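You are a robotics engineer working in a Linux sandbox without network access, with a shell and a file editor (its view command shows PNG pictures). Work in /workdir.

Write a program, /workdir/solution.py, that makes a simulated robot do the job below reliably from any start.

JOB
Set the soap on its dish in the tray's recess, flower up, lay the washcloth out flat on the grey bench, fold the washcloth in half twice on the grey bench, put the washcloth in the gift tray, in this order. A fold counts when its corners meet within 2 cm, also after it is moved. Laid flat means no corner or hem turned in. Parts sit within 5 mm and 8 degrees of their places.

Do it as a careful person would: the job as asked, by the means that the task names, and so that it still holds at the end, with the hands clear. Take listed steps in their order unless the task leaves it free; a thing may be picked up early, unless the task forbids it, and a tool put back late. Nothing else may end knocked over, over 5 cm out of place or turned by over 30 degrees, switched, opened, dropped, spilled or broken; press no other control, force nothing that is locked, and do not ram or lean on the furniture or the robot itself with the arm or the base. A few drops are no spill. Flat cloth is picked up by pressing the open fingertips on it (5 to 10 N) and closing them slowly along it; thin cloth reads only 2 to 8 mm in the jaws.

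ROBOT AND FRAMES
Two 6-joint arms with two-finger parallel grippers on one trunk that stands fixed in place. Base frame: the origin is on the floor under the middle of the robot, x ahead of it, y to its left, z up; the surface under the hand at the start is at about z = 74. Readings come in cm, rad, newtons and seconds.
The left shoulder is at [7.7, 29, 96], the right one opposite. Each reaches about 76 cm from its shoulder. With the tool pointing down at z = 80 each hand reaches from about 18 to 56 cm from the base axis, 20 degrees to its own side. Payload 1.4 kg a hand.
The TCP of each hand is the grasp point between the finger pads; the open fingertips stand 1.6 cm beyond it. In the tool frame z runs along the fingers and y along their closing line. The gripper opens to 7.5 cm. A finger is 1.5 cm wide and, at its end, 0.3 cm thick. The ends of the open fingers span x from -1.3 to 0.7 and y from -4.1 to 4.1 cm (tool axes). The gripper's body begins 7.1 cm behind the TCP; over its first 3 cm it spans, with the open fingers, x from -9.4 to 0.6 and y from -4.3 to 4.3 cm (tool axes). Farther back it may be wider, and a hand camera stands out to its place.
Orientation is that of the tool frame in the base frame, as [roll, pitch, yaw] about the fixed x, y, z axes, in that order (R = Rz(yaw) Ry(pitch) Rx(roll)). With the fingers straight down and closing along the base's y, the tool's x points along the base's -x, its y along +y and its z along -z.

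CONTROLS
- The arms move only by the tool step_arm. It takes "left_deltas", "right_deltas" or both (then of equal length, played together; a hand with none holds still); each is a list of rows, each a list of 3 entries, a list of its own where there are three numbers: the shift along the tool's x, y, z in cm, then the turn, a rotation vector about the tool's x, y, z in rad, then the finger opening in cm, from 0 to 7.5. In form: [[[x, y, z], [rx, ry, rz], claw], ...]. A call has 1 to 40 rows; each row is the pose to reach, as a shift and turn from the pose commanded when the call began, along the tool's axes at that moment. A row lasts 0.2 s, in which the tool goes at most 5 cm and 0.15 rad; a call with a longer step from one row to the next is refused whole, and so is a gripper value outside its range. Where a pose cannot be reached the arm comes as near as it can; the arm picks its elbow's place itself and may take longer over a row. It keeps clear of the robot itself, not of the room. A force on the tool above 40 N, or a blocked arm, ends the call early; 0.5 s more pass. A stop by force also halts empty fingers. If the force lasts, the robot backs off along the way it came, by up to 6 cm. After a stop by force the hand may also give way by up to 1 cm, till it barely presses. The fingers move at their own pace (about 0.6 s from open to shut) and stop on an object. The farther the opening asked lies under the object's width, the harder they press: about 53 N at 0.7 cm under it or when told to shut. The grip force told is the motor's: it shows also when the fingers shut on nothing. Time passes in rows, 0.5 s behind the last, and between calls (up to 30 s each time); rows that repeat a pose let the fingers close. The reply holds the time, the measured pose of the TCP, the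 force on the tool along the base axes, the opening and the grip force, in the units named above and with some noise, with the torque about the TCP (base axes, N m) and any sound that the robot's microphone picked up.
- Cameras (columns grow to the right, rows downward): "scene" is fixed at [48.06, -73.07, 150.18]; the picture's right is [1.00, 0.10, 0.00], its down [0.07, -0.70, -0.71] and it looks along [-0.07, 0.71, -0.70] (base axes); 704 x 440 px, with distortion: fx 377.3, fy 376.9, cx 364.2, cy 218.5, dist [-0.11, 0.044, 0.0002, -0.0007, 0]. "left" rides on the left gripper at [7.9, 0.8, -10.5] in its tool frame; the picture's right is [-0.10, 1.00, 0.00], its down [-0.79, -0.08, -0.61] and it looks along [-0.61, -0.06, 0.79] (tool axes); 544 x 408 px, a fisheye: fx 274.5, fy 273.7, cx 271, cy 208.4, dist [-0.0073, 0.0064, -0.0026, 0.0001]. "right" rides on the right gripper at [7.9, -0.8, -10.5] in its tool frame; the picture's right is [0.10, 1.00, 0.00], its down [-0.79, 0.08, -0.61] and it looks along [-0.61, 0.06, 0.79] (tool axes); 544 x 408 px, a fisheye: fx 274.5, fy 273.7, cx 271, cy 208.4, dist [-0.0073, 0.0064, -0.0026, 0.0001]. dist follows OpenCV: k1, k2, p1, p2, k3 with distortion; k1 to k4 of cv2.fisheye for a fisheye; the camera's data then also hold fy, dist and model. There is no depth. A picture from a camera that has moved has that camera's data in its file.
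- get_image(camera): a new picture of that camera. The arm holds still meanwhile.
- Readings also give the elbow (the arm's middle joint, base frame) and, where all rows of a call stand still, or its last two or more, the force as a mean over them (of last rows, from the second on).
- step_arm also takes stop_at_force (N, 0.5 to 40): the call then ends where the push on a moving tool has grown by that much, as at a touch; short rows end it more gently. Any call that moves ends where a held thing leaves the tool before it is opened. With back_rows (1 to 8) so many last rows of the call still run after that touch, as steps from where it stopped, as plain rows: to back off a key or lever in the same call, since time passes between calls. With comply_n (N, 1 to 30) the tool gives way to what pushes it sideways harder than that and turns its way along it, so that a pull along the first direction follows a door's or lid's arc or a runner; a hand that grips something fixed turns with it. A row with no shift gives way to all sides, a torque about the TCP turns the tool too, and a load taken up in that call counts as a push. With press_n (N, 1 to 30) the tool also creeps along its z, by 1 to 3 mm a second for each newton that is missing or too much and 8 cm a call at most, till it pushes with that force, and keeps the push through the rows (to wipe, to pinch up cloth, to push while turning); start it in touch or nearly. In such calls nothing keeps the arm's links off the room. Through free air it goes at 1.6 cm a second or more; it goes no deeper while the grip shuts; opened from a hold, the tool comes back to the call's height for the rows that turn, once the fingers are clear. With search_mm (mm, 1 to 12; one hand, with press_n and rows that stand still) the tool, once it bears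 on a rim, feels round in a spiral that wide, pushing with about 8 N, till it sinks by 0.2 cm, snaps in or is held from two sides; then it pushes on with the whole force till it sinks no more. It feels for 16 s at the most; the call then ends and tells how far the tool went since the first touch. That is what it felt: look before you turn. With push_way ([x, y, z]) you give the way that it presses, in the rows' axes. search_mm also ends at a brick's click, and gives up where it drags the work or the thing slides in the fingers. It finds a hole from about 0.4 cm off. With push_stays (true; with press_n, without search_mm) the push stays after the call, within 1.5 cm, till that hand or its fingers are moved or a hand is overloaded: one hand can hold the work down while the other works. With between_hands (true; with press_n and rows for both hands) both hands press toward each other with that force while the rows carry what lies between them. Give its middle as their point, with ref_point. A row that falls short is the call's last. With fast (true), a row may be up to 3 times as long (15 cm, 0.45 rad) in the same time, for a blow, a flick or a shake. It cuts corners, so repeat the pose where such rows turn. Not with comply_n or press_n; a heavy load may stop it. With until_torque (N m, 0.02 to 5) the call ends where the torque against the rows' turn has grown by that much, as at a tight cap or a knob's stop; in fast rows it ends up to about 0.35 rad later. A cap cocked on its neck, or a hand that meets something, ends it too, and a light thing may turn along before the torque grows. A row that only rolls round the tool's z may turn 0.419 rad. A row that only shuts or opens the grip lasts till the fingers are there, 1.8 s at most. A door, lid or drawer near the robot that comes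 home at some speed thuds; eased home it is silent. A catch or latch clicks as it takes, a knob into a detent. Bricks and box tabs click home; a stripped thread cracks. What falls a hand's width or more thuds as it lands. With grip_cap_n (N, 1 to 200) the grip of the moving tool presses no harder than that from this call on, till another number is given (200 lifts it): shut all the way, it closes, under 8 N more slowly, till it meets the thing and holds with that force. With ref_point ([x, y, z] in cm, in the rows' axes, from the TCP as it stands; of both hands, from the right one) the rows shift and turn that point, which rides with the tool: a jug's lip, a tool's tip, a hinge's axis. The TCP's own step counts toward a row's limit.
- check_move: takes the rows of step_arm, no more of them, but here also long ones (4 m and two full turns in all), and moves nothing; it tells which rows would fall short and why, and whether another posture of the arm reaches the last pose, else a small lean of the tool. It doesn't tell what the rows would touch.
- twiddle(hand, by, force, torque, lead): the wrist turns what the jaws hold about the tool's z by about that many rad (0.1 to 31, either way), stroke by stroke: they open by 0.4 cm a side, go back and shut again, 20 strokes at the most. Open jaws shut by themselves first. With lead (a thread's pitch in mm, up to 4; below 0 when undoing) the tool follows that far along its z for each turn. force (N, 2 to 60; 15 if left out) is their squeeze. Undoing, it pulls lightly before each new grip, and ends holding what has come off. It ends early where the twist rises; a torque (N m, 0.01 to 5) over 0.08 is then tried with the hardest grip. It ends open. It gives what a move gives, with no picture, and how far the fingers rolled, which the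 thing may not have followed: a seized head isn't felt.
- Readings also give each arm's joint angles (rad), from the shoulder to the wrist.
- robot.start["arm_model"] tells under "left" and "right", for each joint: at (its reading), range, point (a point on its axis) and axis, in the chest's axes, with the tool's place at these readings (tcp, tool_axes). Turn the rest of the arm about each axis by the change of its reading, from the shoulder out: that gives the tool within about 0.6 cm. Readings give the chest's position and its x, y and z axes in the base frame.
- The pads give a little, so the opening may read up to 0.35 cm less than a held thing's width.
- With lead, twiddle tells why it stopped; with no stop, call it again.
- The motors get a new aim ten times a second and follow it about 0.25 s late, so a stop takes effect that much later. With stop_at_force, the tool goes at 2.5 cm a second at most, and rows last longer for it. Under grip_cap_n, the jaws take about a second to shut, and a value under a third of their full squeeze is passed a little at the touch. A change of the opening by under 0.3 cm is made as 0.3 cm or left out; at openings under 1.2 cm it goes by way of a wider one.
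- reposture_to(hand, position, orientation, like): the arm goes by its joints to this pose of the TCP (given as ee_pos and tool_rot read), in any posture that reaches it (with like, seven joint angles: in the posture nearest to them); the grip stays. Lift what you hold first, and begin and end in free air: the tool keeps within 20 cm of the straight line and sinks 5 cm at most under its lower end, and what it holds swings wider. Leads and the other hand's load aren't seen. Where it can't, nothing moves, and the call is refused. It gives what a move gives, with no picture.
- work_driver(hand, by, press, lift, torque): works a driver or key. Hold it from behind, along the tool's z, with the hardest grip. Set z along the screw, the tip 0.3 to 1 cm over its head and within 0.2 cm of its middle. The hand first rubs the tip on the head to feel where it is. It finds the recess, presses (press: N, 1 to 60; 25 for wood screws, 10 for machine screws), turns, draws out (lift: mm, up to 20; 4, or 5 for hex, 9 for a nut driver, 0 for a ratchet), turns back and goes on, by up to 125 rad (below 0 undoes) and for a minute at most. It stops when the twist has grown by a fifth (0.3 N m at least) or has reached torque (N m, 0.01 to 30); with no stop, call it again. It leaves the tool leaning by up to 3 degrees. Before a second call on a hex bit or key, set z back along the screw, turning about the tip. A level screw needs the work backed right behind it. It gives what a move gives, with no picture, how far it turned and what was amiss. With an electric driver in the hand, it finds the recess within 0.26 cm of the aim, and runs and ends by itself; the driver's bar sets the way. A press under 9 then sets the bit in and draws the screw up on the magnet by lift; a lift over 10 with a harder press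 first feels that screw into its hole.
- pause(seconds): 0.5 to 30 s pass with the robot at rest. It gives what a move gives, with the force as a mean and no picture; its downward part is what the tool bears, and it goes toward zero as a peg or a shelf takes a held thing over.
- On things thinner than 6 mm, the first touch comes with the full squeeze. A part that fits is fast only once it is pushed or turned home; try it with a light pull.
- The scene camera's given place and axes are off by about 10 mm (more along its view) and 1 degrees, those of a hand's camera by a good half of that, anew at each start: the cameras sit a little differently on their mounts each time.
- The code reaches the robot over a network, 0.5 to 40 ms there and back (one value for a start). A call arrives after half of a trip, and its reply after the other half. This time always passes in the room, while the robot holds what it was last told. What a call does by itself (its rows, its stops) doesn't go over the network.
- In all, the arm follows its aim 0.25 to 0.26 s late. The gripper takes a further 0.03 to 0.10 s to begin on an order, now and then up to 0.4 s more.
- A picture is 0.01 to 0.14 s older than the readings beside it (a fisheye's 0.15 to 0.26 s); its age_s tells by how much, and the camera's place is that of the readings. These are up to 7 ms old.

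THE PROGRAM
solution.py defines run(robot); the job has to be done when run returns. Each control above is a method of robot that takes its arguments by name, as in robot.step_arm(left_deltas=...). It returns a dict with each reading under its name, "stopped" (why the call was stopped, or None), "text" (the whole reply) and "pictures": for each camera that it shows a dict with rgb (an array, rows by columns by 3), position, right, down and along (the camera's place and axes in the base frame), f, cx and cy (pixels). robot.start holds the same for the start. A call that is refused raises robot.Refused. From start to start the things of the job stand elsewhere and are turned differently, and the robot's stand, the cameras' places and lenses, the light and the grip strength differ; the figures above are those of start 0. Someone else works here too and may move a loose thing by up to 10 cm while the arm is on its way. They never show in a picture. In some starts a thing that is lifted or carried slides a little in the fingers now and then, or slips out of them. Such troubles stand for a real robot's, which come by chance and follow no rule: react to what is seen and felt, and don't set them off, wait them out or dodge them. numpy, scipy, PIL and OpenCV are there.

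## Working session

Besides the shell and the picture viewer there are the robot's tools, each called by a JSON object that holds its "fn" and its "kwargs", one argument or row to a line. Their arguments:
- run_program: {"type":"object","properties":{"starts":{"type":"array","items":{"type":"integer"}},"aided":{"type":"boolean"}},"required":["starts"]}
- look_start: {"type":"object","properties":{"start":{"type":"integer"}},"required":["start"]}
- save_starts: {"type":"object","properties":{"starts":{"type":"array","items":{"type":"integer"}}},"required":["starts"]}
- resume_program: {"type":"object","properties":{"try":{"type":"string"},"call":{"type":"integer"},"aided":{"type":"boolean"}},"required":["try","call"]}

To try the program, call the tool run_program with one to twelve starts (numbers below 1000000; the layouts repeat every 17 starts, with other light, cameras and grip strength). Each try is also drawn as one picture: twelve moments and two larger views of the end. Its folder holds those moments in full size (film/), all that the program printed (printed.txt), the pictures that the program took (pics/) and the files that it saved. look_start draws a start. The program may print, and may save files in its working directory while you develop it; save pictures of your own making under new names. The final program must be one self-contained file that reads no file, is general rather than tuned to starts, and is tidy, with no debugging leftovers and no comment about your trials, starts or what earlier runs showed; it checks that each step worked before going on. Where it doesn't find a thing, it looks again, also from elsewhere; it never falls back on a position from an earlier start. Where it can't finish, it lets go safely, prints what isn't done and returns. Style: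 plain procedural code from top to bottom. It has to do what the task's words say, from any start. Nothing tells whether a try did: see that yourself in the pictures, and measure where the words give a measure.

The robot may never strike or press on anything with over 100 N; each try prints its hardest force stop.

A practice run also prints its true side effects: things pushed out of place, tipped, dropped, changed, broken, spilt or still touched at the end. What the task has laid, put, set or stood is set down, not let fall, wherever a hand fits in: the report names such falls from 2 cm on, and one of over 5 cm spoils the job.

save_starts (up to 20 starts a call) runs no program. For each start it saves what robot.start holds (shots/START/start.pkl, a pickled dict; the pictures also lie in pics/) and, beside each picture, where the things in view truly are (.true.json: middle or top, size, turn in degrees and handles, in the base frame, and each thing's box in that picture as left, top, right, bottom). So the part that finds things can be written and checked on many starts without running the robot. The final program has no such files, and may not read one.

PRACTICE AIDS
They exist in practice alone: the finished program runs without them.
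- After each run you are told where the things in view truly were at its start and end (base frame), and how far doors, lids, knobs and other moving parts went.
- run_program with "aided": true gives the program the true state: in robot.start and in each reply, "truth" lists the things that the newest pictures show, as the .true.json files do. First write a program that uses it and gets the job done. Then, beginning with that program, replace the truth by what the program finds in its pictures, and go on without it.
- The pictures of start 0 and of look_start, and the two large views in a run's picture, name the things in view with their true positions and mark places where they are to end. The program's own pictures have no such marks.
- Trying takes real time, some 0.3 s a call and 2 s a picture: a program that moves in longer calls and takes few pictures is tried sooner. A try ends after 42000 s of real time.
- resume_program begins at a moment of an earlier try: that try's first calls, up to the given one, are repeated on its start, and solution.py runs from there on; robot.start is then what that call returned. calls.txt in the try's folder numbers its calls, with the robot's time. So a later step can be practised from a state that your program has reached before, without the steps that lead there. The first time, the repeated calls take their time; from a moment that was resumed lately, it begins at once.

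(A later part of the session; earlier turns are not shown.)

```bash
cd /workdir; cat src/50_things.py; cat src/45_find.py
```

```text
# ---------------------------------------------------------------- moving the dish and the soap

WIDTH = {"dish": DISH_SIZE[0], "soap": 2 * SOAP_RADIUS}
GRIP_HEIGHT = 1.1
PITCHES = (0, 6, -6, 12, -12, 18, -18, 24, 30, 36)


def room_around(thing, place):
    """For each point of the bench, the distance to the nearest thing but this one, and to the cloth."""
    view = look("scene")
    cloth = mapped(view, "cloth", BENCH_Z + 1.0) > 0.5
    taken = cloth | (mapped(view, "dish", BENCH_Z + 1.2) > 0.5) | (mapped(view, "soap", BENCH_Z + 1.2) > 0.5)
    taken &= length(MAP - place[:2]) > (5.6 if thing == "dish" else 3.6)
    taken = cv2.morphologyEx(taken.astype(np.uint8), cv2.MORPH_OPEN, np.ones((3, 3), np.uint8)) > 0
    taken |= beyond_box(MAP, world["tray"], TRAY_SIZE) < 0
    world.update(room=distance_to(taken), heap=cv2.morphologyEx(cloth.astype(np.uint8), cv2.MORPH_OPEN, np.ones((9, 9), np.uint8)))


def over_rim(points):
    """Whether points lie over the tray's walls or its ledge, or nearly."""
    return ((beyond_box(points, world["tray"], TRAY_SIZE) < 0.4)
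            & (beyond_box(points, on_tray(COMPARTMENT), np.full(2, COMPARTMENT_SIDE)) > -0.4))


def finger_marks(pose):
    """The ground plan of the open fingers, up to the height of the tray's rim."""
    front = 1.8 + 2.3 * np.tan(np.radians(max(28 - pose[4], 0)))
    return placed(pose[:4], [[ahead, aside, 0] for aside in (-4.2, 4.2) for ahead in (-0.3, front / 2, front)])


def grips(hand, thing, place, pitch, spare=0.0):
    """The poses of this pitch, with reach to spare, in which a hand holds a thing at a place; the roomiest first."""
    out = outward(hand, place)
    turns = wrap(place[3] + np.array([90, -90]) - out) if thing == "dish" else np.arange(-105, 106, 15)
    poses = [np.r_[place[:2], place[2] + GRIP_HEIGHT + abs(pitch) / 150, out + turn, pitch, 0, OPEN] for turn in turns]
    poses = [pose for pose in poses
             if (pose[2] > BENCH_Z + TRAY_SIZE[2] or not over_rim(finger_marks(pose)).any())
             and clear_of_beam(pose, spare)
             and all(reachable(hand, raised(pose, up), margin=spare / 9) for up in (0, 4))]

    def cramped(pose):
        failures = sum(length(pose[:2] - other[:2]) < 2 and abs(pose[3] - other[3]) < 20 for other in state["failed"])
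        return failures - min(on_map(world["room"], finger_marks(pose)[::3]).min(), 1.5) + abs(pose[3] - out) / 200

    return sorted(poses, key=cramped)


def common_pitch(hand, thing, places, spare):
    """The least pitch with which a hand holds a thing upright at all these places, or None."""
    return next((pitch for pitch in PITCHES if all(grips(hand, thing, place, pitch, spare) for place in places)), None)


def free_places(thing):
    """Places on the bare bench with room for a thing, the nearest to the right arm first."""
    room = np.minimum(world["room"], MAP[..., 0] - max(world["front"], BEAM_FRONT + 2))
    if world["board"] is not None:
        room = np.minimum(room, beyond_box(MAP, world["board"], BOARD_SIZE) + 1.0)
    points, room = MAP[::6, ::6].reshape(-1, 2), room[::6, ::6].ravel()
    cost = length(points - arms["right"]["base"][:2]).clip(45) + length(points - arms["left"]["base"][:2]).clip(45)
    cost += 4 * np.maximum((7.0 if thing == "dish" else 5.5) - room, 0) + 0.05 * points[:, 1]
    return [np.r_[points[i], BENCH_Z, 0] for i in np.argsort(cost)[:150] if room[i] > (4.5 if thing == "dish" else 3.5)]


def plan_move(thing, place, goal, spare):
    """The next move toward a goal, as hand, pitch and where to set the thing down; None if it is out of reach."""
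    direct = common_pitch("right", thing, (place, goal), spare)
    if direct is not None and direct <= 24:
        return "right", direct, goal
    best = (np.inf, None)
    for spot in free_places(thing)[:12] if common_pitch("left", thing, [place], spare) is not None else []:
        for yaw in range(-90, 90, 15) if thing == "dish" else (0,):
            stop = np.r_[spot[:3], yaw]
            second = common_pitch("right", thing, (stop, goal), spare)
            first = None if second is None else common_pitch("left", thing, (place, stop), spare)
            if first is not None and abs(first) + 2 * abs(second) < best[0]:
                best = abs(first) + 2 * abs(second), ("left", first, stop)
        if best[0] <= 24:
            break
    if direct is not None and 2 * direct <= best[0] + 12:
        return "right", direct, goal
    return best[1]


def drawing_way(hand, place):
    """The way toward the bench's middle along which a thing has the most room."""
    middle = np.array([max(world["front"] + 9, 36), 8 * SIDE[hand]])
    ways = [towards(heading(middle - place[:2]) + turn) for turn in sorted(range(-75, 76, 15), key=abs)]
    room = world["room"] if world["board"] is None else np.minimum(
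        world["room"], np.abs(beyond_box(MAP, world["board"], BOARD_SIZE)))
    room = np.minimum(room, MAP[..., 0] - world["front"])

    def merit(way):
        past_tray = beyond_box(place[:2] + np.outer([3, 6, 9], way), world["tray"], TRAY_SIZE).min()
        return min(on_map(room, [place[:2] + 9 * way])[0], 6.0) + 3 * min(past_tray, 3.0) + way @ ways[0]

    return max(ways, key=merit)


def far_grips(hand, thing, place):
    """Leaning grips that do for drawing a thing along: across it, or on one of the dish's end bars."""
    out = outward(hand, place)
    yaw = out + wrap(place[3] + 90 - out, 180) * (thing == "dish")
    poses = [pose_at(place, place[2] + GRIP_HEIGHT + 0.4, yaw, opening=OPEN)]
    for end in (1, -1) if thing == "dish" else ():
        bar = placed(place, [0, end * (DISH_SIZE[1] - DISH_BAR) / 2, DISH_SLATS + 0.9])
        poses.append(pose_at(bar, bar[2], out + wrap(place[3] - out, 180), opening=3.6))
    return sorted((pose for pose in (pitched(hand, pose, most=46) for pose in poses) if pose is not None),
                  key=lambda pose: pose[4])


def draw_nearer(thing, place):
    """Draws a thing that no upright grip reaches along the bench, toward its middle."""
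    hand = min(HANDS, key=lambda hand: length(place[:2] - arms[hand]["base"][:2]))
    poses = far_grips(hand, thing, place)
    if not poses:
        raise GiveUp(f"the {thing} is out of reach")
    if travel(hand, raised(poses[0], 3.5)):
        return
    place = sight_near(hand, thing, place)
    poses = [] if place is None else far_grips(hand, thing, place)
    if not poses:
        return
    pose = min(poses, key=lambda pose: length(pose[:4] - aim_of(hand)[:4]))
    if settle(hand, raised(pose, 1.5), within=0.2) and settle(hand, pose, within=0.2, tries=1):
        start = opened(aim_of(hand), 0)
        rows = [aim_of(hand)] * 9 + [start] * 8 + line(start, shifted(start, 9 * drawing_way(hand, place)), step=0.6)
        press(hand, 3, rows, grip_cap_n=25)
        play({hand: [opened(aim_of(hand), opening_of(hand) + 1.2)] * 3})
    lift_off(hand, 5.0, step=1.5)


def holds(hand, thing):
    return abs(opening_of(hand) - WIDTH[thing] + 0.15) < 0.5


def sight_near(hand, thing, place):
    """The place of a thing that is expected close under the hand, or None."""
    view = look(hand)
    found, overlap = fit_thing(view, thing, place)
    if overlap < 0.85 or length(found[:2] - place[:2]) > 2.5:
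        found = spot_thing(view, thing)
    if found is None:
        return None
    lying, overlap = fit_thing(view, thing, found, free_height=True)
    return lying if lying[2] > found[2] + 0.9 and overlap > 0.8 else found


def pick_up(hand, thing, place, pitch):
    """Grips a thing and lifts it a little. Tells whether the hand holds it."""
    for _ in range(3):
        poses = grips(hand, thing, place, pitch)
        if not poses:
            return False
        near = length(aim_of(hand)[:2] - place[:2]) < 4 and abs(aim_of(hand)[3] - poses[0][3]) < 20
        if (move if near else travel)(hand, raised(poses[0], 4.0)):
            return False
        expected, place = place, sight_near(hand, thing, place)
        if place is None:
            return False
        if length(place[:2] - expected[:2]) < 1.5:
            break
    poses = grips(hand, thing, place, pitch)
    if not poses:
        return False
    pose = min(poses, key=lambda pose: abs(pose[3] - aim_of(hand)[3]))
    if not settle(hand, raised(pose, 2.2), within=0.2):
        return False
    blocked = move(hand, shifted(aim_of(hand), pose[:3] - true_tool(hand)[0]), step=0.8)
    if not blocked and true_tool(hand)[0][2] < pose[2] + 0.7:
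        settle(hand, pose, tries=1, from_here=True)
        set_opening(hand, 0.0, grip_cap_n=35)
        state["readings"].update(state["robot"].pause(seconds=0.5))
        state["held"] = in_hand(hand, place)
        if holds(hand, thing) and not move(hand, raised(aim_of(hand), 1.5), step=1.0) and holds(hand, thing):
            return True
    release(hand)
    return False


def in_hand(hand, place):
    """A held thing's place from the fingertips, along the hand's heading. The jaws centre and square it."""
    pose = true_pose(hand)
    return np.r_[(place[:2] - pose[:2]) @ towards(pose[3]), 0, place[2] - pose[2], 90]


def check_in_hand(hand, thing):
    """Measures again where the held thing sits in the fingers."""
    view, pose = look(hand), true_pose(hand)
    expected = np.r_[placed(pose[:4], state["held"][:3]), pose[3] + 90]
    found, overlap = fit_thing(view, thing, expected)
    if overlap > 0.75:
        state["held"] = in_hand(hand, found)
    return view


def release(hand):
    play({hand: [opened(aim_of(hand), opening) for opening in (6.2, 6.8, OPEN, OPEN)]})
    lift_off(hand, 4.5, step=1.5)


def carrying_height(start, goal):
    """How high a thing's foot is carried: over the tray's rim, and over the cloth where that lies in the way."""
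    way = np.linspace(start[:2], goal[:2], 40)
    over_cloth = on_map(distance_to(world["heap"] > 0), way).min() < 1.5
    over_tray = beyond_box(way, world["tray"], TRAY_SIZE).min() < 5
    over_others = on_map(world["room"], way).min() < 4
    return max(BENCH_Z + (7.5 if over_cloth else 4.4 if over_tray else 4.0 if over_others else 2.0), goal[2] + 1.5)


def holding_pose(hand, thing, goal, pitch):
    """The pose in which the hand has the held thing at a goal, or None."""
    poses = grips(hand, thing, goal, pitch)
    if not poses:
        return None
    pose = min(poses, key=lambda pose: abs(pose[3] - aim_of(hand)[3]))
    return np.r_[goal[:3] - yawed(pose[3]) @ state["held"][:3], pose[3:6], 0.0]


def bring_over(hand, thing, goal, pitch):
    """Carries the held thing to just above a goal. Gives the picture taken there, or None."""
    pose, start = holding_pose(hand, thing, goal, pitch), aim_of(hand)
    if pose is None:
        return None
    above = raised(pose, carrying_height(start, goal) - goal[2])
    start[2] = max(start[2], above[2])
    if move(hand, start, above, raised(pose, 1.2), step=2.5) or not holds(hand, thing):
        return None
    return check_in_hand(hand, thing)


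def set_down(hand, thing, goal, pitch, within=0.3, feel=False):
    """Lowers the held thing onto its goal, where asked feeling for the recess, and lets go of it."""
    pose = holding_pose(hand, thing, goal, pitch)
    if pose is None or not settle(hand, raised(pose, 1.0), within) or not holds(hand, thing):
        return False
    rows = [aim_of(hand)] * 7
    if feel:
        turns = np.linspace(0, 2.5, 21)
        radii = np.interp(turns, [0, 1.5, 2.25, 2.5], [0, 1, 1, 0])
        rows += [shifted(rows[0], yawed(goal[3])[:2, :2] @ (radius * towards(360 * turn) * [0.4, 0.6]))
                 for turn, radius in zip(turns, radii)] + rows[:2]
    press(hand, 3, rows)
    release(hand)
    return True


def goal_of(thing, tray=None):
    return on_tray(RECESS if thing == "dish" else world["dish"] + UP * DISH_SLATS, tray)


def set_into_tray(hand, thing, pitch):
    """Sets the held thing down in its place, by where the hand's camera sees the tray."""
    for _ in range(3):
        view = bring_over(hand, thing, goal_of(thing), pitch)
        if view is None:
            return False
        tray, share = refine_box([view], world["tray"], TRAY_SIZE)
        if share > 0.25:
            return set_down(hand, thing, goal_of(thing, tray), pitch, within=0.08, feel=thing == "dish")
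        move(hand, raised(aim_of(hand), 12))
        follow_box(look(hand), "tray", TRAY_SIZE)
    return False


def set_on_bench(hand, thing, place, pitch):
    return bring_over(hand, thing, place, pitch) is not None and set_down(hand, thing, place, pitch)


def seated(thing, place, within):
    """Looks at a thing in the tray from close by and tells whether it sits in its place."""
    goal = goal_of(thing)
    if length(place[:2] - goal[:2]) > 2.0:
        return False
    views = []
    for yaw, pitch in ((0, 0), (60, 10)):
        travel("right", pose_at(goal[:2] + 3 * towards(goal[3] + yaw), goal[2] + 9, goal[3] + yaw, pitch, opening=OPEN))
        views.append(look("right"))
    misses = []
    for view in views:
        tray = refine_box([view], world["tray"], TRAY_SIZE, (10, 6, 3))[0]
        goal = goal_of(thing, tray)
        place, overlap = fit_thing(view, thing, goal)
        if overlap < 0.7:
            return False
        misses.append(np.r_[(place[:3] - goal[:3]) @ yawed(goal[3]), wrap(place[3] - goal[3], 180)])
    miss = np.mean(misses, 0)
    print(f"the {thing} is {miss[0]:.2f}, {miss[1]:.2f} cm from its place")
    if thing == "dish":
        world["dish"] = RECESS + miss[:3] / 2
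    elif not shows_flower(views[-1], place):
        raise GiveUp("the soap does not lie flower up")
    return np.abs(miss[:2]).max() < within and abs(miss[3]) < 5


def put_in_tray(thing, within=0.3):
    """Brings the dish into the recess, or the soap onto the dish, by as many moves as that takes."""
    spare = 0.8
    for _ in range(12):
        place = find_thing(thing)
        if place is None:
            uncover(thing)
            continue
        room_around(thing, place)
        if seated(thing, place, within):
            return
        plan = plan_move(thing, place, goal_of(thing), spare)
        if plan is None:
            draw_nearer(thing, place)
            continue
        hand, pitch, stop = plan
        if not pick_up(hand, thing, place, pitch):
            state["failed"].append(aim_of(hand))
            spare = min(spare + 0.3, 1.7)
            continue
        done = set_into_tray(hand, thing, pitch) if hand == "right" else set_on_bench(hand, thing, stop, pitch)
        if not done and not (holds(hand, thing) and set_on_bench(hand, thing, place, pitch)):
            put_down_here(hand, thing)
    raise GiveUp(f"the {thing} would not sit in its place")


def put_down_here(hand, thing):
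    """Ends a move that went wrong: what the hand still holds is lowered till it stands."""
    if holds(hand, thing):
        press(hand, 3, [aim_of(hand)] * 30)
    release(hand)

# ---------------------------------------------------------------- seeing the bench, the dish and the soap

MAP_CELL = 0.2
MAP = make_grid((10, -60), (80, 55), MAP_CELL)


def mapped(view, layer, z):
    """A picture's layer on the map of the bench; NaN where the robot hides it or the picture ends."""
    return top_view(view, np.where(view["dark"] > 0, np.nan, view[layer]), MAP, z)


def on_map(layer, points):
    return map_coordinates(np.asarray(layer, np.float32), np.moveaxis((np.asarray(points)[..., :2] - MAP[0, 0]) / MAP_CELL, -1, 0),
                           order=1, mode="nearest")


def distance_to(mask):
    return cv2.distanceTransform((~mask).astype(np.uint8), cv2.DIST_L2, 5) * MAP_CELL


def beyond_box(points, place, size):
    """How far points lie outside a box's ground plan."""
    return (np.abs((np.asarray(points)[..., :2] - place[:2]) @ yawed(place[3])[:2, :2]) - size[:2] / 2).max(-1)


def on_tray(offset, tray=None):
    """The place that lies at an offset in the tray's own axes."""
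    tray = world["tray"] if tray is None else tray
    return np.r_[placed(tray, offset), tray[3]]


def find_front_edge(view):
    bare = np.nan_to_num(top_view(view, view["bench"], MAP, BENCH_Z)).mean(1)
    rise = gaussian_filter1d(bare, 3, order=1)
    return MAP[np.argmax(rise * (MAP[:, 0, 0] < world["tray"][0] - 12)), 0, 0]


def follow_box(view, name, size):
    """Follows the tray or the board in a picture if it has been moved."""
    place, share = refine_box([view], world[name], size, (4, 3))
    if share < 0.45:
        found, score = find_box([view], size, avoid=world["tray"] if name == "board" else None)
        if score > 0.4:
            place, share = max((place, share), refine_box([view], found, size), key=lambda fit: fit[1])
    change = length(place[:2] - world[name][:2]) + abs(wrap(place[3] - world[name][3], 180)) / 4
    if share > 0.3 and change > 0.6:
        world[name] = np.r_[place[:3], world[name][3] + wrap(place[3] - world[name][3], 180)]


def check_boxes():
    """Takes a picture with the fixed camera and checks the places of the tray and the board in it."""
    view = look("scene")
    follow_box(view, "tray", TRAY_SIZE)
    if world["board"] is not None:
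        follow_box(view, "board", BOARD_SIZE)
    return view


def level_under(thing, place):
    """The height of what a thing at this place would stand on."""
    if beyond_box(place, world["tray"], TRAY_SIZE) < 0:
        if length(place[:2] - on_tray(RECESS)[:2]) < 2.0:
            return BENCH_Z + RECESS[2] + DISH_SLATS * (thing == "soap")
        in_compartment = (place[:2] - world["tray"][:2]) @ towards(world["tray"][3]) > DIVIDER_AT
        return BENCH_Z + (COMPARTMENT[2] if in_compartment else TRAY_SIZE[2])
    on_board = world["board"] is not None and beyond_box(place, world["board"], BOARD_SIZE) < 0
    return BENCH_Z + BOARD_SIZE[2] * on_board


def beyond_thing(thing, points, heights):
    """How far points, in a thing's own axes, lie outside its sections at these heights."""
    if thing == "soap":
        return length(points) - SOAP_RADIUS
    outside = (np.abs(points) - DISH_SIZE[:2] / 2).max(-1)
    between_bars = DISH_SIZE[1] / 2 - DISH_BAR - np.abs(points[..., 1])
    return np.where(heights[:, None] > DISH_SLATS - 0.1, np.maximum(outside, between_bars), outside)


def fit_thing(view, thing, place, free_height=False):
    """Fits the dish's or the soap's silhouette to a picture. Gives its place and how well the two overlap."""
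    top = SOAP_HEIGHT if thing == "soap" else DISH_SIZE[2]
    rim = BENCH_Z + TRAY_SIZE[2] - place[2]
    sunk = rim if 0 < rim < 0.7 and beyond_box(place, world["tray"], TRAY_SIZE) < 0 else 0.0
    heights = np.r_[np.linspace(sunk, 1.75, 5), 2.1, top]
    place = np.array(place, float)
    for blur in (0.8, 0.3, 0.0):
        middle = place[:3] + UP * top / 2
        scale = length(middle - view["eye"]) / view["f"]
        steps = np.linspace(-1, 1, 61) * (7.5 if thing == "dish" else 5.0) / scale
        pixels = project(view, middle) + np.dstack(np.meshgrid(steps, steps)).reshape(-1, 2)
        known = in_picture(view, pixels, 1) & (sample(view["dark"], pixels) == 0)
        if thing == "dish":
            known &= sample(view["soap"], pixels) < 0.3
        if known.sum() < 300 or (middle - view["eye"]) @ view["frame"][:, 2] < 3:
            return place, 0.0
        seen = sample(view[thing], pixels)
        if thing == "soap":
            seen = np.maximum(seen, sample(view["glare"], pixels))
            seen = cv2.morphologyEx(seen.reshape(61, 61), cv2.MORPH_CLOSE, np.ones((5, 5))).ravel()
        seen, lines = seen[known], sight_lines(view, pixels[known])
        slants = lines[:, :2] / np.minimum(lines[:, 2:], -0.05)

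        def drawn(trial):
            points = view["eye"][:2] + slants * (trial[2] + heights - view["eye"][2])[:, None, None]
            outside = beyond_thing(thing, (points - trial[:2]) @ yawed(trial[3])[:2, :2], heights).min(0)
            return 0.5 - 0.5 * np.tanh(outside / (blur + 1.2 * scale))

        free = np.array([1, 1, free_height and blur < 0.5, 10 * (thing == "dish")])
        fit = least_squares(lambda change: np.r_[drawn(place + change * free) - seen, 0.1 * change], np.zeros(4),
                            diff_step=1e-3, ftol=1e-4, max_nfev=25)
        place += fit.x * free
    return place, np.minimum(drawn(place), seen).sum() / max(np.maximum(drawn(place), seen).sum(), 100.0)


def spot_thing(view, thing):
    """The place of the dish or the soap in a picture, or None."""
    mask = (mapped(view, thing, BENCH_Z + 2.0) > 0.5) & (MAP[..., 0] > world["front"] - 1)
    mask = cv2.morphologyEx(mask.astype(np.uint8), cv2.MORPH_CLOSE, np.ones((5, 5), np.uint8))
    count, labels, stats, _ = cv2.connectedComponentsWithStats(mask)
    areas = stats[:, cv2.CC_STAT_AREA] * MAP_CELL ** 2
    fits = []
    for label in [i for i in np.argsort(-areas) if i > 0 and 8 < areas[i] < 160][:4]:
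        pixel = project(view, np.r_[MAP[labels == label].mean(0), BENCH_Z + 2.0])
        place = on_level(view, pixel, BENCH_Z + 4.5)
        if beyond_box(place, world["tray"], TRAY_SIZE) > 0:
            place = on_level(view, pixel, BENCH_Z + 1.2)
        for yaw in (0, 60, 120) if thing == "dish" else (0,):
            found, _ = fit_thing(view, thing, np.r_[place[:2], level_under(thing, place), yaw])
            fits.append(fit_thing(view, thing, np.r_[found[:2], level_under(thing, found), found[3]]))
    fits = [fit for fit in fits if fit[1] > 0.7 and fit[0][0] > world["front"]]
    return max(fits, key=lambda fit: fit[1])[0] if fits else None


def lookouts(hand):
    """Poses from which a hand's camera overlooks its side of the bench."""
    return [np.r_[x, y * SIDE[hand], 104, yaw * SIDE[hand], pitch, 0, OPEN]
            for x, y, yaw, pitch in ((30, 22, 0, 0), (44, 14, -10, 15), (52, 26, 0, 25))]


def find_thing(thing):
    """Looks for the dish or the soap with the fixed camera and then with the hands'. Gives its place or None."""
    park(*HANDS)
    place = spot_thing(check_boxes(), thing)
    for hand in HANDS:
        for pose in lookouts(hand):
            if place is None:
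                move(hand, pose)
                place = spot_thing(look(hand), thing)
        park(hand)
    return place


def shows_flower(view, soap):
    """Whether the soap's upper face has a pattern of light and dark."""
    patch = make_grid((-1.7, -1.7), (1.7, 1.7), 0.1)
    face = top_view(view, view["gray"], soap[:2] + patch, soap[2] + SOAP_HEIGHT)[length(patch) < 1.7]
    return np.nanpercentile(face, 10) < 0.8 * np.nanpercentile(face, 90)
```

```bash
cd /workdir; cat src/10_head.py src/20_arm.py
```

```text
"""Packs a gift tray: dish into the recess, soap onto the dish, washcloth spread, folded twice, laid in.

Lengths are in cm, angles of poses in degrees. A pose is [x, y, z, yaw, pitch, roll, opening] of the
point between the fingertips; yaw 0 closes along the base's y, pitch leans the tips forward.
"""
import cv2
import numpy as np
from scipy.ndimage import gaussian_filter1d, map_coordinates
from scipy.optimize import least_squares
from scipy.spatial.transform import Rotation

HANDS = ("left", "right")
SIDE = {"left": 1.0, "right": -1.0}
UP = np.array([0.0, 0.0, 1.0])
OPEN = 7.5
BENCH_Z = 74.0

# The arm's links and the joint ranges that plans keep to (azimuth, shoulder, elbow, three of the wrist).
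SHOULDER_OUT, UPPER_ARM, FOREARM, ELBOW_BEND = 2.0, 26.4, 25.224, 0.2402
WRIST_LINK, TOOL_ASIDE, TOOL_LENGTH = 7.4, 4.4, 16.63
JOINT_LOW = np.array([-2.0, -1.40, 0.75, -1.48, -1.40, -2.0])
JOINT_HIGH = np.array([2.0, 1.95, 2.90, 1.48, 1.40, 2.0])
HOME_JOINTS = np.array([0.0, 0.75, 1.55, 0.84, 0.0, 0.0])
FINGERTIP = np.array([0.45, 0.0, 1.6])
FINGERTIP_SPAN = 7.84

# The gripper's outermost points from its fingertips, and the robot's cross-beam that they must keep off.
CAMERA = np.array([7.5, 0.0, -12.1])
GRIPPER = np.array([CAMERA, [0.2, 4.3, -8.7], [0.2, -4.3, -8.7], [-9.8, 4.3, -8.7], [-9.8, -4.3, -8.7]])
BEAM_FRONT, BEAM_TOP = 18.7, 86.2
REST = {"left": [21.0, 32.0, 94.0, 0.0], "right": [20.0, -40.0, 92.0, -35.0]}

# The things' sizes; places in the tray are given in its own axes, from the middle of its foot.
TRAY_SIZE = np.array([29.6, 21.2, 3.4])
BOARD_SIZE = np.array([22.0, 11.0, 0.9])
RECESS = np.array([-10.35, 0.0, 2.9])
COMPARTMENT, COMPARTMENT_SIDE, DIVIDER_AT = np.array([4.2, 0.0, 0.6]), 19.6, -5.8
DISH_SIZE = np.array([5.6, 8.6, 2.5])
DISH_BASE, DISH_SLATS, DISH_BAR = 1.5, 1.9, 1.1
SOAP_RADIUS, SOAP_HEIGHT = 2.5, 2.4
CLOTH_SIDE, CLOTH_LAYER = 29.3, 0.28

state = {}
arms = {}
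world = {}


class GiveUp(Exception):
    """A step could not be done."""


class Mishap(Exception):
    """The cloth did not come out as meant and has to be taken up anew."""


# ---------------------------------------------------------------- geometry

def spin(vector):
    return Rotation.from_rotvec(vector).as_matrix()


def spin_of(matrix):
    return Rotation.from_matrix(matrix).as_rotvec()


def yawed(degrees):
    return spin(UP * np.radians(degrees))


def heading(vector):
    return np.degrees(np.arctan2(vector[1], vector[0]))


def towards(degrees):
    return np.array([np.cos(np.radians(degrees)), np.sin(np.radians(degrees))])


def wrap(degrees, period=360.0):
    return (degrees + period / 2) % period - period / 2


def length(vector):
    return np.linalg.norm(vector, axis=-1)


def unit(vector):
    return vector / (length(vector)[..., None] + 1e-9)


def ramp(values, zero, one):
    return np.clip((values - zero) / (one - zero), 0.0, 1.0)


def across(vector):
    """A level direction turned a quarter turn to the left."""
    return np.array([-vector[1], vector[0]])


def tool_axes(yaw, pitch, roll):
    lean = Rotation.from_euler("xyz", [roll, -pitch, yaw], degrees=True).as_matrix()
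    return lean @ np.diag([-1.0, 1.0, -1.0])


def tool_angles(axes):
    roll, pitch, yaw = Rotation.from_matrix(axes @ np.diag([-1.0, 1.0, -1.0])).as_euler("xyz", degrees=True)
    return np.array([yaw, -pitch, roll])


def outward(hand, place):
    """The heading from the arm's shoulder to a place."""
    return heading(np.asarray(place)[:2] - arms[hand]["base"][:2])


def forward_kinematics(hand, joints):
    azimuth, shoulder, elbow, pitch, swing, roll = (np.asarray(joints)[..., i, None] for i in range(6))
    out = np.concatenate([np.cos(azimuth), np.sin(azimuth), 0 * azimuth], -1)
    lean, forearm = np.pi - shoulder - elbow - pitch, shoulder + elbow - ELBOW_BEND
    link = np.sin(lean) * out - np.cos(lean) * UP
    hinge = np.cos(lean) * out + np.sin(lean) * UP
    wrist = (arms[hand]["base"] + WRIST_LINK * link
             + (SHOULDER_OUT + UPPER_ARM * np.sin(shoulder) + FOREARM * np.sin(forearm)) * out
             + (UPPER_ARM * np.cos(shoulder) + FOREARM * np.cos(forearm)) * UP)
    z = np.cos(swing) * link + np.sin(swing) * np.cross(UP, out)
    x = -np.cos(roll) * hinge - np.sin(roll) * np.cross(hinge, z)
    return wrist + TOOL_ASIDE * x + TOOL_LENGTH * z, np.stack([x, np.cross(z, x), z], -1)


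def inverse_kinematics(hand, place, axes):
    x, z = axes[:, 0], axes[:, 2]
    wrist = place - TOOL_ASIDE * x - TOOL_LENGTH * z - arms[hand]["base"]
    azimuth = np.arctan2(wrist[1], wrist[0])
    out = np.array([np.cos(azimuth), np.sin(azimuth), 0.0])
    lean = np.arctan2(z @ out, -z[2])
    far = wrist @ out - SHOULDER_OUT - WRIST_LINK * np.sin(lean)
    high = wrist[2] + WRIST_LINK * np.cos(lean)
    bend = np.arccos(np.clip((far ** 2 + high ** 2 - UPPER_ARM ** 2 - FOREARM ** 2) / (2 * UPPER_ARM * FOREARM), -1, 1))
    shoulder = np.arctan2(far, high) - np.arctan2(FOREARM * np.sin(bend), UPPER_ARM + FOREARM * np.cos(bend))
    hinge = np.cos(lean) * out + np.sin(lean) * UP
    return np.array([azimuth, shoulder, bend + ELBOW_BEND, np.pi - lean - shoulder - bend - ELBOW_BEND,
                     np.arcsin(z[1] * out[0] - z[0] * out[1]), np.arctan2(-x @ np.cross(hinge, z), -x @ hinge)])


def joint_error(joints, errors):
    """True less read joint angles: a constant offset and a sag under the arm's weight."""
    _, shoulder, elbow, pitch, swing, _ = np.moveaxis(np.asarray(joints), -1, 0)
    at_wrist = np.sin(shoulder + elbow + pitch) * np.cos(swing)
    at_elbow = at_wrist + 2.6 * np.sin(shoulder + elbow - ELBOW_BEND)
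    at_swing = np.cos(shoulder + elbow + pitch) * np.sin(swing)
    load = np.stack([at_elbow + 4 * np.sin(shoulder), at_elbow, at_wrist, at_swing], -1)
    none = 0 * load[..., :1]
    return errors[:6] + np.concatenate([none, load * errors[6:10], none], -1)


def base_error(hand, errors):
    """The tilt and shift of the whole arm, the shift being given for the tool in its home posture."""
    tilt, home = spin(np.r_[errors[13:15], 0.0]), HOME_JOINTS
    read, bent = forward_kinematics(hand, np.array([home, home + joint_error(home, errors)]))[0]
    return tilt, read + errors[10:13] - tilt @ bent


def true_kinematics(hand, joints, errors):
    tilt, shift = base_error(hand, errors)
    place, axes = forward_kinematics(hand, joints + joint_error(joints, errors))
    return tilt @ place + shift, tilt @ axes


def set_errors(hand, errors):
    arms[hand].update(errors=errors, base_error=base_error(hand, errors))


def read_tool(hand):
    readings = state["readings"]
    return np.array(readings[hand + "_ee_pos"]), Rotation.from_euler("xyz", readings[hand + "_tool_rot"]).as_matrix()


def read_joints(hand):
    return inverse_kinematics(hand, *read_tool(hand))


def true_tool(hand):
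    """Where the fingertips are now, and the tool's axes, with the arm's errors taken out."""
    place, axes = true_kinematics(hand, read_joints(hand), arms[hand]["errors"])
    return place + axes @ arms[hand]["tip"], axes


def true_pose(hand):
    place, axes = true_tool(hand)
    return np.r_[place, tool_angles(axes), arms[hand]["aim"][6]]


def leant_axes(hand, pose, lean):
    """The tool's axes in a pose, leant outward by so many degrees."""
    along = towards(outward(hand, pose))
    return spin(np.radians(lean) * np.array([along[1], -along[0], 0.0])) @ tool_axes(*pose[3:6])


def joints_for(hand, pose, lean=0.0):
    """The joint readings that bring the fingertips to a pose, leant outward by so many degrees."""
    axes = leant_axes(hand, pose, lean)
    tilt, shift = arms[hand]["base_error"]
    joints = inverse_kinematics(hand, (pose[:3] - axes @ arms[hand]["tip"] - shift) @ tilt, tilt.T @ axes)
    return joints - joint_error(joints - joint_error(joints, arms[hand]["errors"]), arms[hand]["errors"])


def reachable(hand, pose, lean=0.0, margin=0.0):
    joints = joints_for(hand, np.asarray(pose, float), lean)
    return bool(np.all(joints > JOINT_LOW + margin) and np.all(joints < JOINT_HIGH - margin))


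def needed_lean(hand, pose):
    """The least lean, outward or else inward, with which the arm reaches a pose, or None."""
    if reachable(hand, pose):
        return 0.0
    for lean in (*range(5, 95, 5), *range(-5, -35, -5)):
        if reachable(hand, pose, lean):
            short, enough = lean - 5.0 * np.sign(lean), float(lean)
            while abs(enough - short) > 0.2:
                middle = (short + enough) / 2
                short, enough = (short, middle) if reachable(hand, pose, middle) else (middle, enough)
            return enough
    return None


def clear_of_beam(pose, margin=0.0):
    points = pose[:3] + GRIPPER @ tool_axes(*pose[3:6]).T
    return bool(np.all((points[:, 0] > BEAM_FRONT + margin) | (points[:, 2] > BEAM_TOP + margin / 3)))


def pitched(hand, pose, most=40):
    """The pose with the least further pitch that the arm reaches it with, or None."""
    for pitch in np.arange(pose[4], most + 0.1, 2.0):
        trial = np.r_[pose[:4], pitch, pose[5:]]
        if reachable(hand, trial, margin=0.02) and clear_of_beam(trial):
            return trial
    return None


def pose_at(place, z, yaw, pitch=0.0, roll=0.0, opening=0.0):
    return np.r_[place[0], place[1], z, yaw, pitch, roll, opening]


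def shifted(pose, shift):
    return pose + np.r_[shift, np.zeros(7 - len(shift))]


def raised(pose, height):
    return shifted(pose, UP * height)


def opened(pose, opening):
    return np.r_[pose[:6], opening]


# ---------------------------------------------------------------- motion

def begin(robot):
    state.update(robot=robot, readings=dict(robot.start), bench_tint={}, failed=[])
    world.clear()
    chest = np.array(robot.start["chest position"])
    for hand in HANDS:
        points = np.array(robot.start["arm_model"][hand]["point"])
        arms[hand] = {"base": np.round(chest + [points[0, 0], points[0, 1], points[1, 2]], 1),
                      "tip": FINGERTIP, "aim": np.r_[np.zeros(6), robot.start[hand + "_finger_gap"]]}
        set_errors(hand, ERROR_MEAN)
        take_bearings(hand)


def take_bearings(hand):
    """Goes on from the measured pose, where the commanded one is not known."""
    arms[hand].update(sent=read_tool(hand), aim=true_pose(hand))


def aim_of(hand):
    return arms[hand]["aim"].copy()


def opening_of(hand):
    return state["readings"][hand + "_finger_gap"]


def line(start, goal, step=4.0):
    """Rows from one pose to another, at most a step apart."""
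    change = goal - start
    count = int(np.ceil(max(length(change[:3]) / step, np.abs(change[3:6]).sum() / (1.7 * max(step, 2.0)), 1.0)))
    return [start + change * (i + 1) / count for i in range(count)]


def through(start, goals, step=4.0):
    rows = []
    for goal in goals:
        rows += line(rows[-1] if rows else start, goal, step)
    return rows


def stretched(rows, start, count):
    """The same path in so many rows."""
    path = np.array([start] + list(rows))
    at = np.linspace(0, len(rows), count + 1)[1:]
    return list(np.array([np.interp(at, np.arange(len(path)), column) for column in path.T]).T)


def commands_for(paths):
    """Turns poses into the arms' own terms, with rows put in where a step would be too long."""
    count = max(len(rows) for rows in paths.values())
    joints = {}
    for hand, rows in paths.items():
        joints[hand] = [np.r_[inverse_kinematics(hand, *arms[hand]["sent"]), arms[hand]["aim"][6]]]
        for pose in stretched(rows, arms[hand]["aim"], count):
            lean = needed_lean(hand, pose)
            if lean is None:
                raise GiveUp(f"the {hand} hand does not reach {np.round(pose[:4])}")
            joints[hand].append(np.r_[joints_for(hand, pose, lean), pose[6]])
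    parts = np.ones(count)
    for hand in paths:
        places, axes = forward_kinematics(hand, np.array(joints[hand])[:, :6])
        turns = length(spin_of(axes[1:] @ axes[:-1].transpose(0, 2, 1)))
        bends = np.abs(np.diff(joints[hand], axis=0))[:, :6].max(1)
        parts = np.ceil(np.max([parts, turns / 0.13, bends / 0.16, length(np.diff(places, axis=0)) / 4.6], 0))
    at = np.concatenate([i + np.arange(1, n + 1) / n for i, n in enumerate(parts)])
    commands = {}
    for hand in paths:
        rows = np.array([np.interp(at, np.arange(count + 1), column) for column in np.array(joints[hand]).T]).T
        commands[hand] = (*forward_kinematics(hand, rows[:, :6]), rows[:, 6])
    return commands


def play(paths, **options):
    """Runs rows of poses for one hand or both. Returns why the arm stopped early, or None."""
    commands = commands_for(paths)
    count = len(next(iter(commands.values()))[2])
    size = 40 if options else 20
    for first in range(0, count, size):
        deltas = {}
        for hand, (places, axes, openings) in commands.items():
            place, frame = arms[hand]["sent"]
            span = range(first, min(first + size, count))
            deltas[hand + "_deltas"] = [[((places[i] - place) @ frame).round(2).tolist(),
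                                         spin_of(frame.T @ axes[i]).round(4).tolist(),
                                         float(openings[i].clip(0, OPEN).round(2))] for i in span]
            arms[hand]["sent"] = places[span[-1]], axes[span[-1]]
            arms[hand]["aim"] = opened(paths[hand][-1], openings[span[-1]])
        reply = state["robot"].step_arm(**deltas, **options)
        state["readings"].update(reply)
        reason = reply["stopped"] or next((key for key in reply if "out of reach" in key), None)
        if reason:
            for hand in paths:
                take_bearings(hand)
            return reason
    return None


def move(hand, *goals, step=4.0, **options):
    return play({hand: through(aim_of(hand), goals, step)}, **options)


def move_both(goals, step=4.0):
    return play({hand: line(aim_of(hand), goal, step) for hand, goal in goals.items()})


def set_opening(hand, opening, **options):
    return play({hand: [opened(aim_of(hand), opening)]}, **options)


def come_to_rest(hand):
    for _ in range(4):
        before = read_joints(hand)
        state["readings"].update(state["robot"].pause(seconds=0.5))
        if np.abs(read_joints(hand) - before).max() < 0.02:
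            break


def settle(hand, goal, within=0.15, tries=3, from_here=False):
    """Moves to a pose in free air and works off what the joints' friction leaves. Tells whether it got there."""
    if not from_here and move(hand, goal, step=2.0):
        return False
    for _ in range(tries):
        miss = goal[:3] - true_tool(hand)[0]
        if length(miss) < within or length(miss) > 2.5 or move(hand, shifted(aim_of(hand), 0.8 * miss)):
            break
    return length(goal[:3] - true_tool(hand)[0]) < within + 0.7


def press(hand, force, rows, **options):
    """Pushes straight down with a force while the hand goes through these rows."""
    down = (-UP @ arms[hand]["sent"][1]).tolist()
    play({hand: rows}, press_n=force, push_way=down, **options)
    take_bearings(hand)
    place, axes = arms[hand]["sent"]
    arms[hand]["sent"] = place - UP * force / 12.0, axes
    arms[hand]["aim"][2] -= force / 12.0


def lift_off(hand, height, step=1.0):
    """Rises from a touch, after which the arm's command is known again."""
    move(hand, raised(aim_of(hand), height), step=step)
    place, axes = read_tool(hand)
    arms[hand].update(sent=(place, axes), aim=true_pose(hand))


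def rest_pose(hand):
    return np.r_[REST[hand], 0.0, 0.0, arms[hand]["aim"][6]]


def travel(hand, goal, height=86.0):
    """Goes to a pose by way of a height that clears all that lies on the bench."""
    if length(read_tool(hand)[0] - arms[hand]["sent"][0]) > 1.8:
        take_bearings(hand)
    start = aim_of(hand)
    legs = [raised(start, height - start[2])] if start[2] < height - 0.5 else []
    legs += [raised(goal, height - goal[2])] if goal[2] < height - 0.5 else []
    return move(hand, *legs, goal)


def park(*hands):
    for hand in hands:
        if length(aim_of(hand)[:3] - rest_pose(hand)[:3]) > 1.0:
            travel(hand, rest_pose(hand))
```

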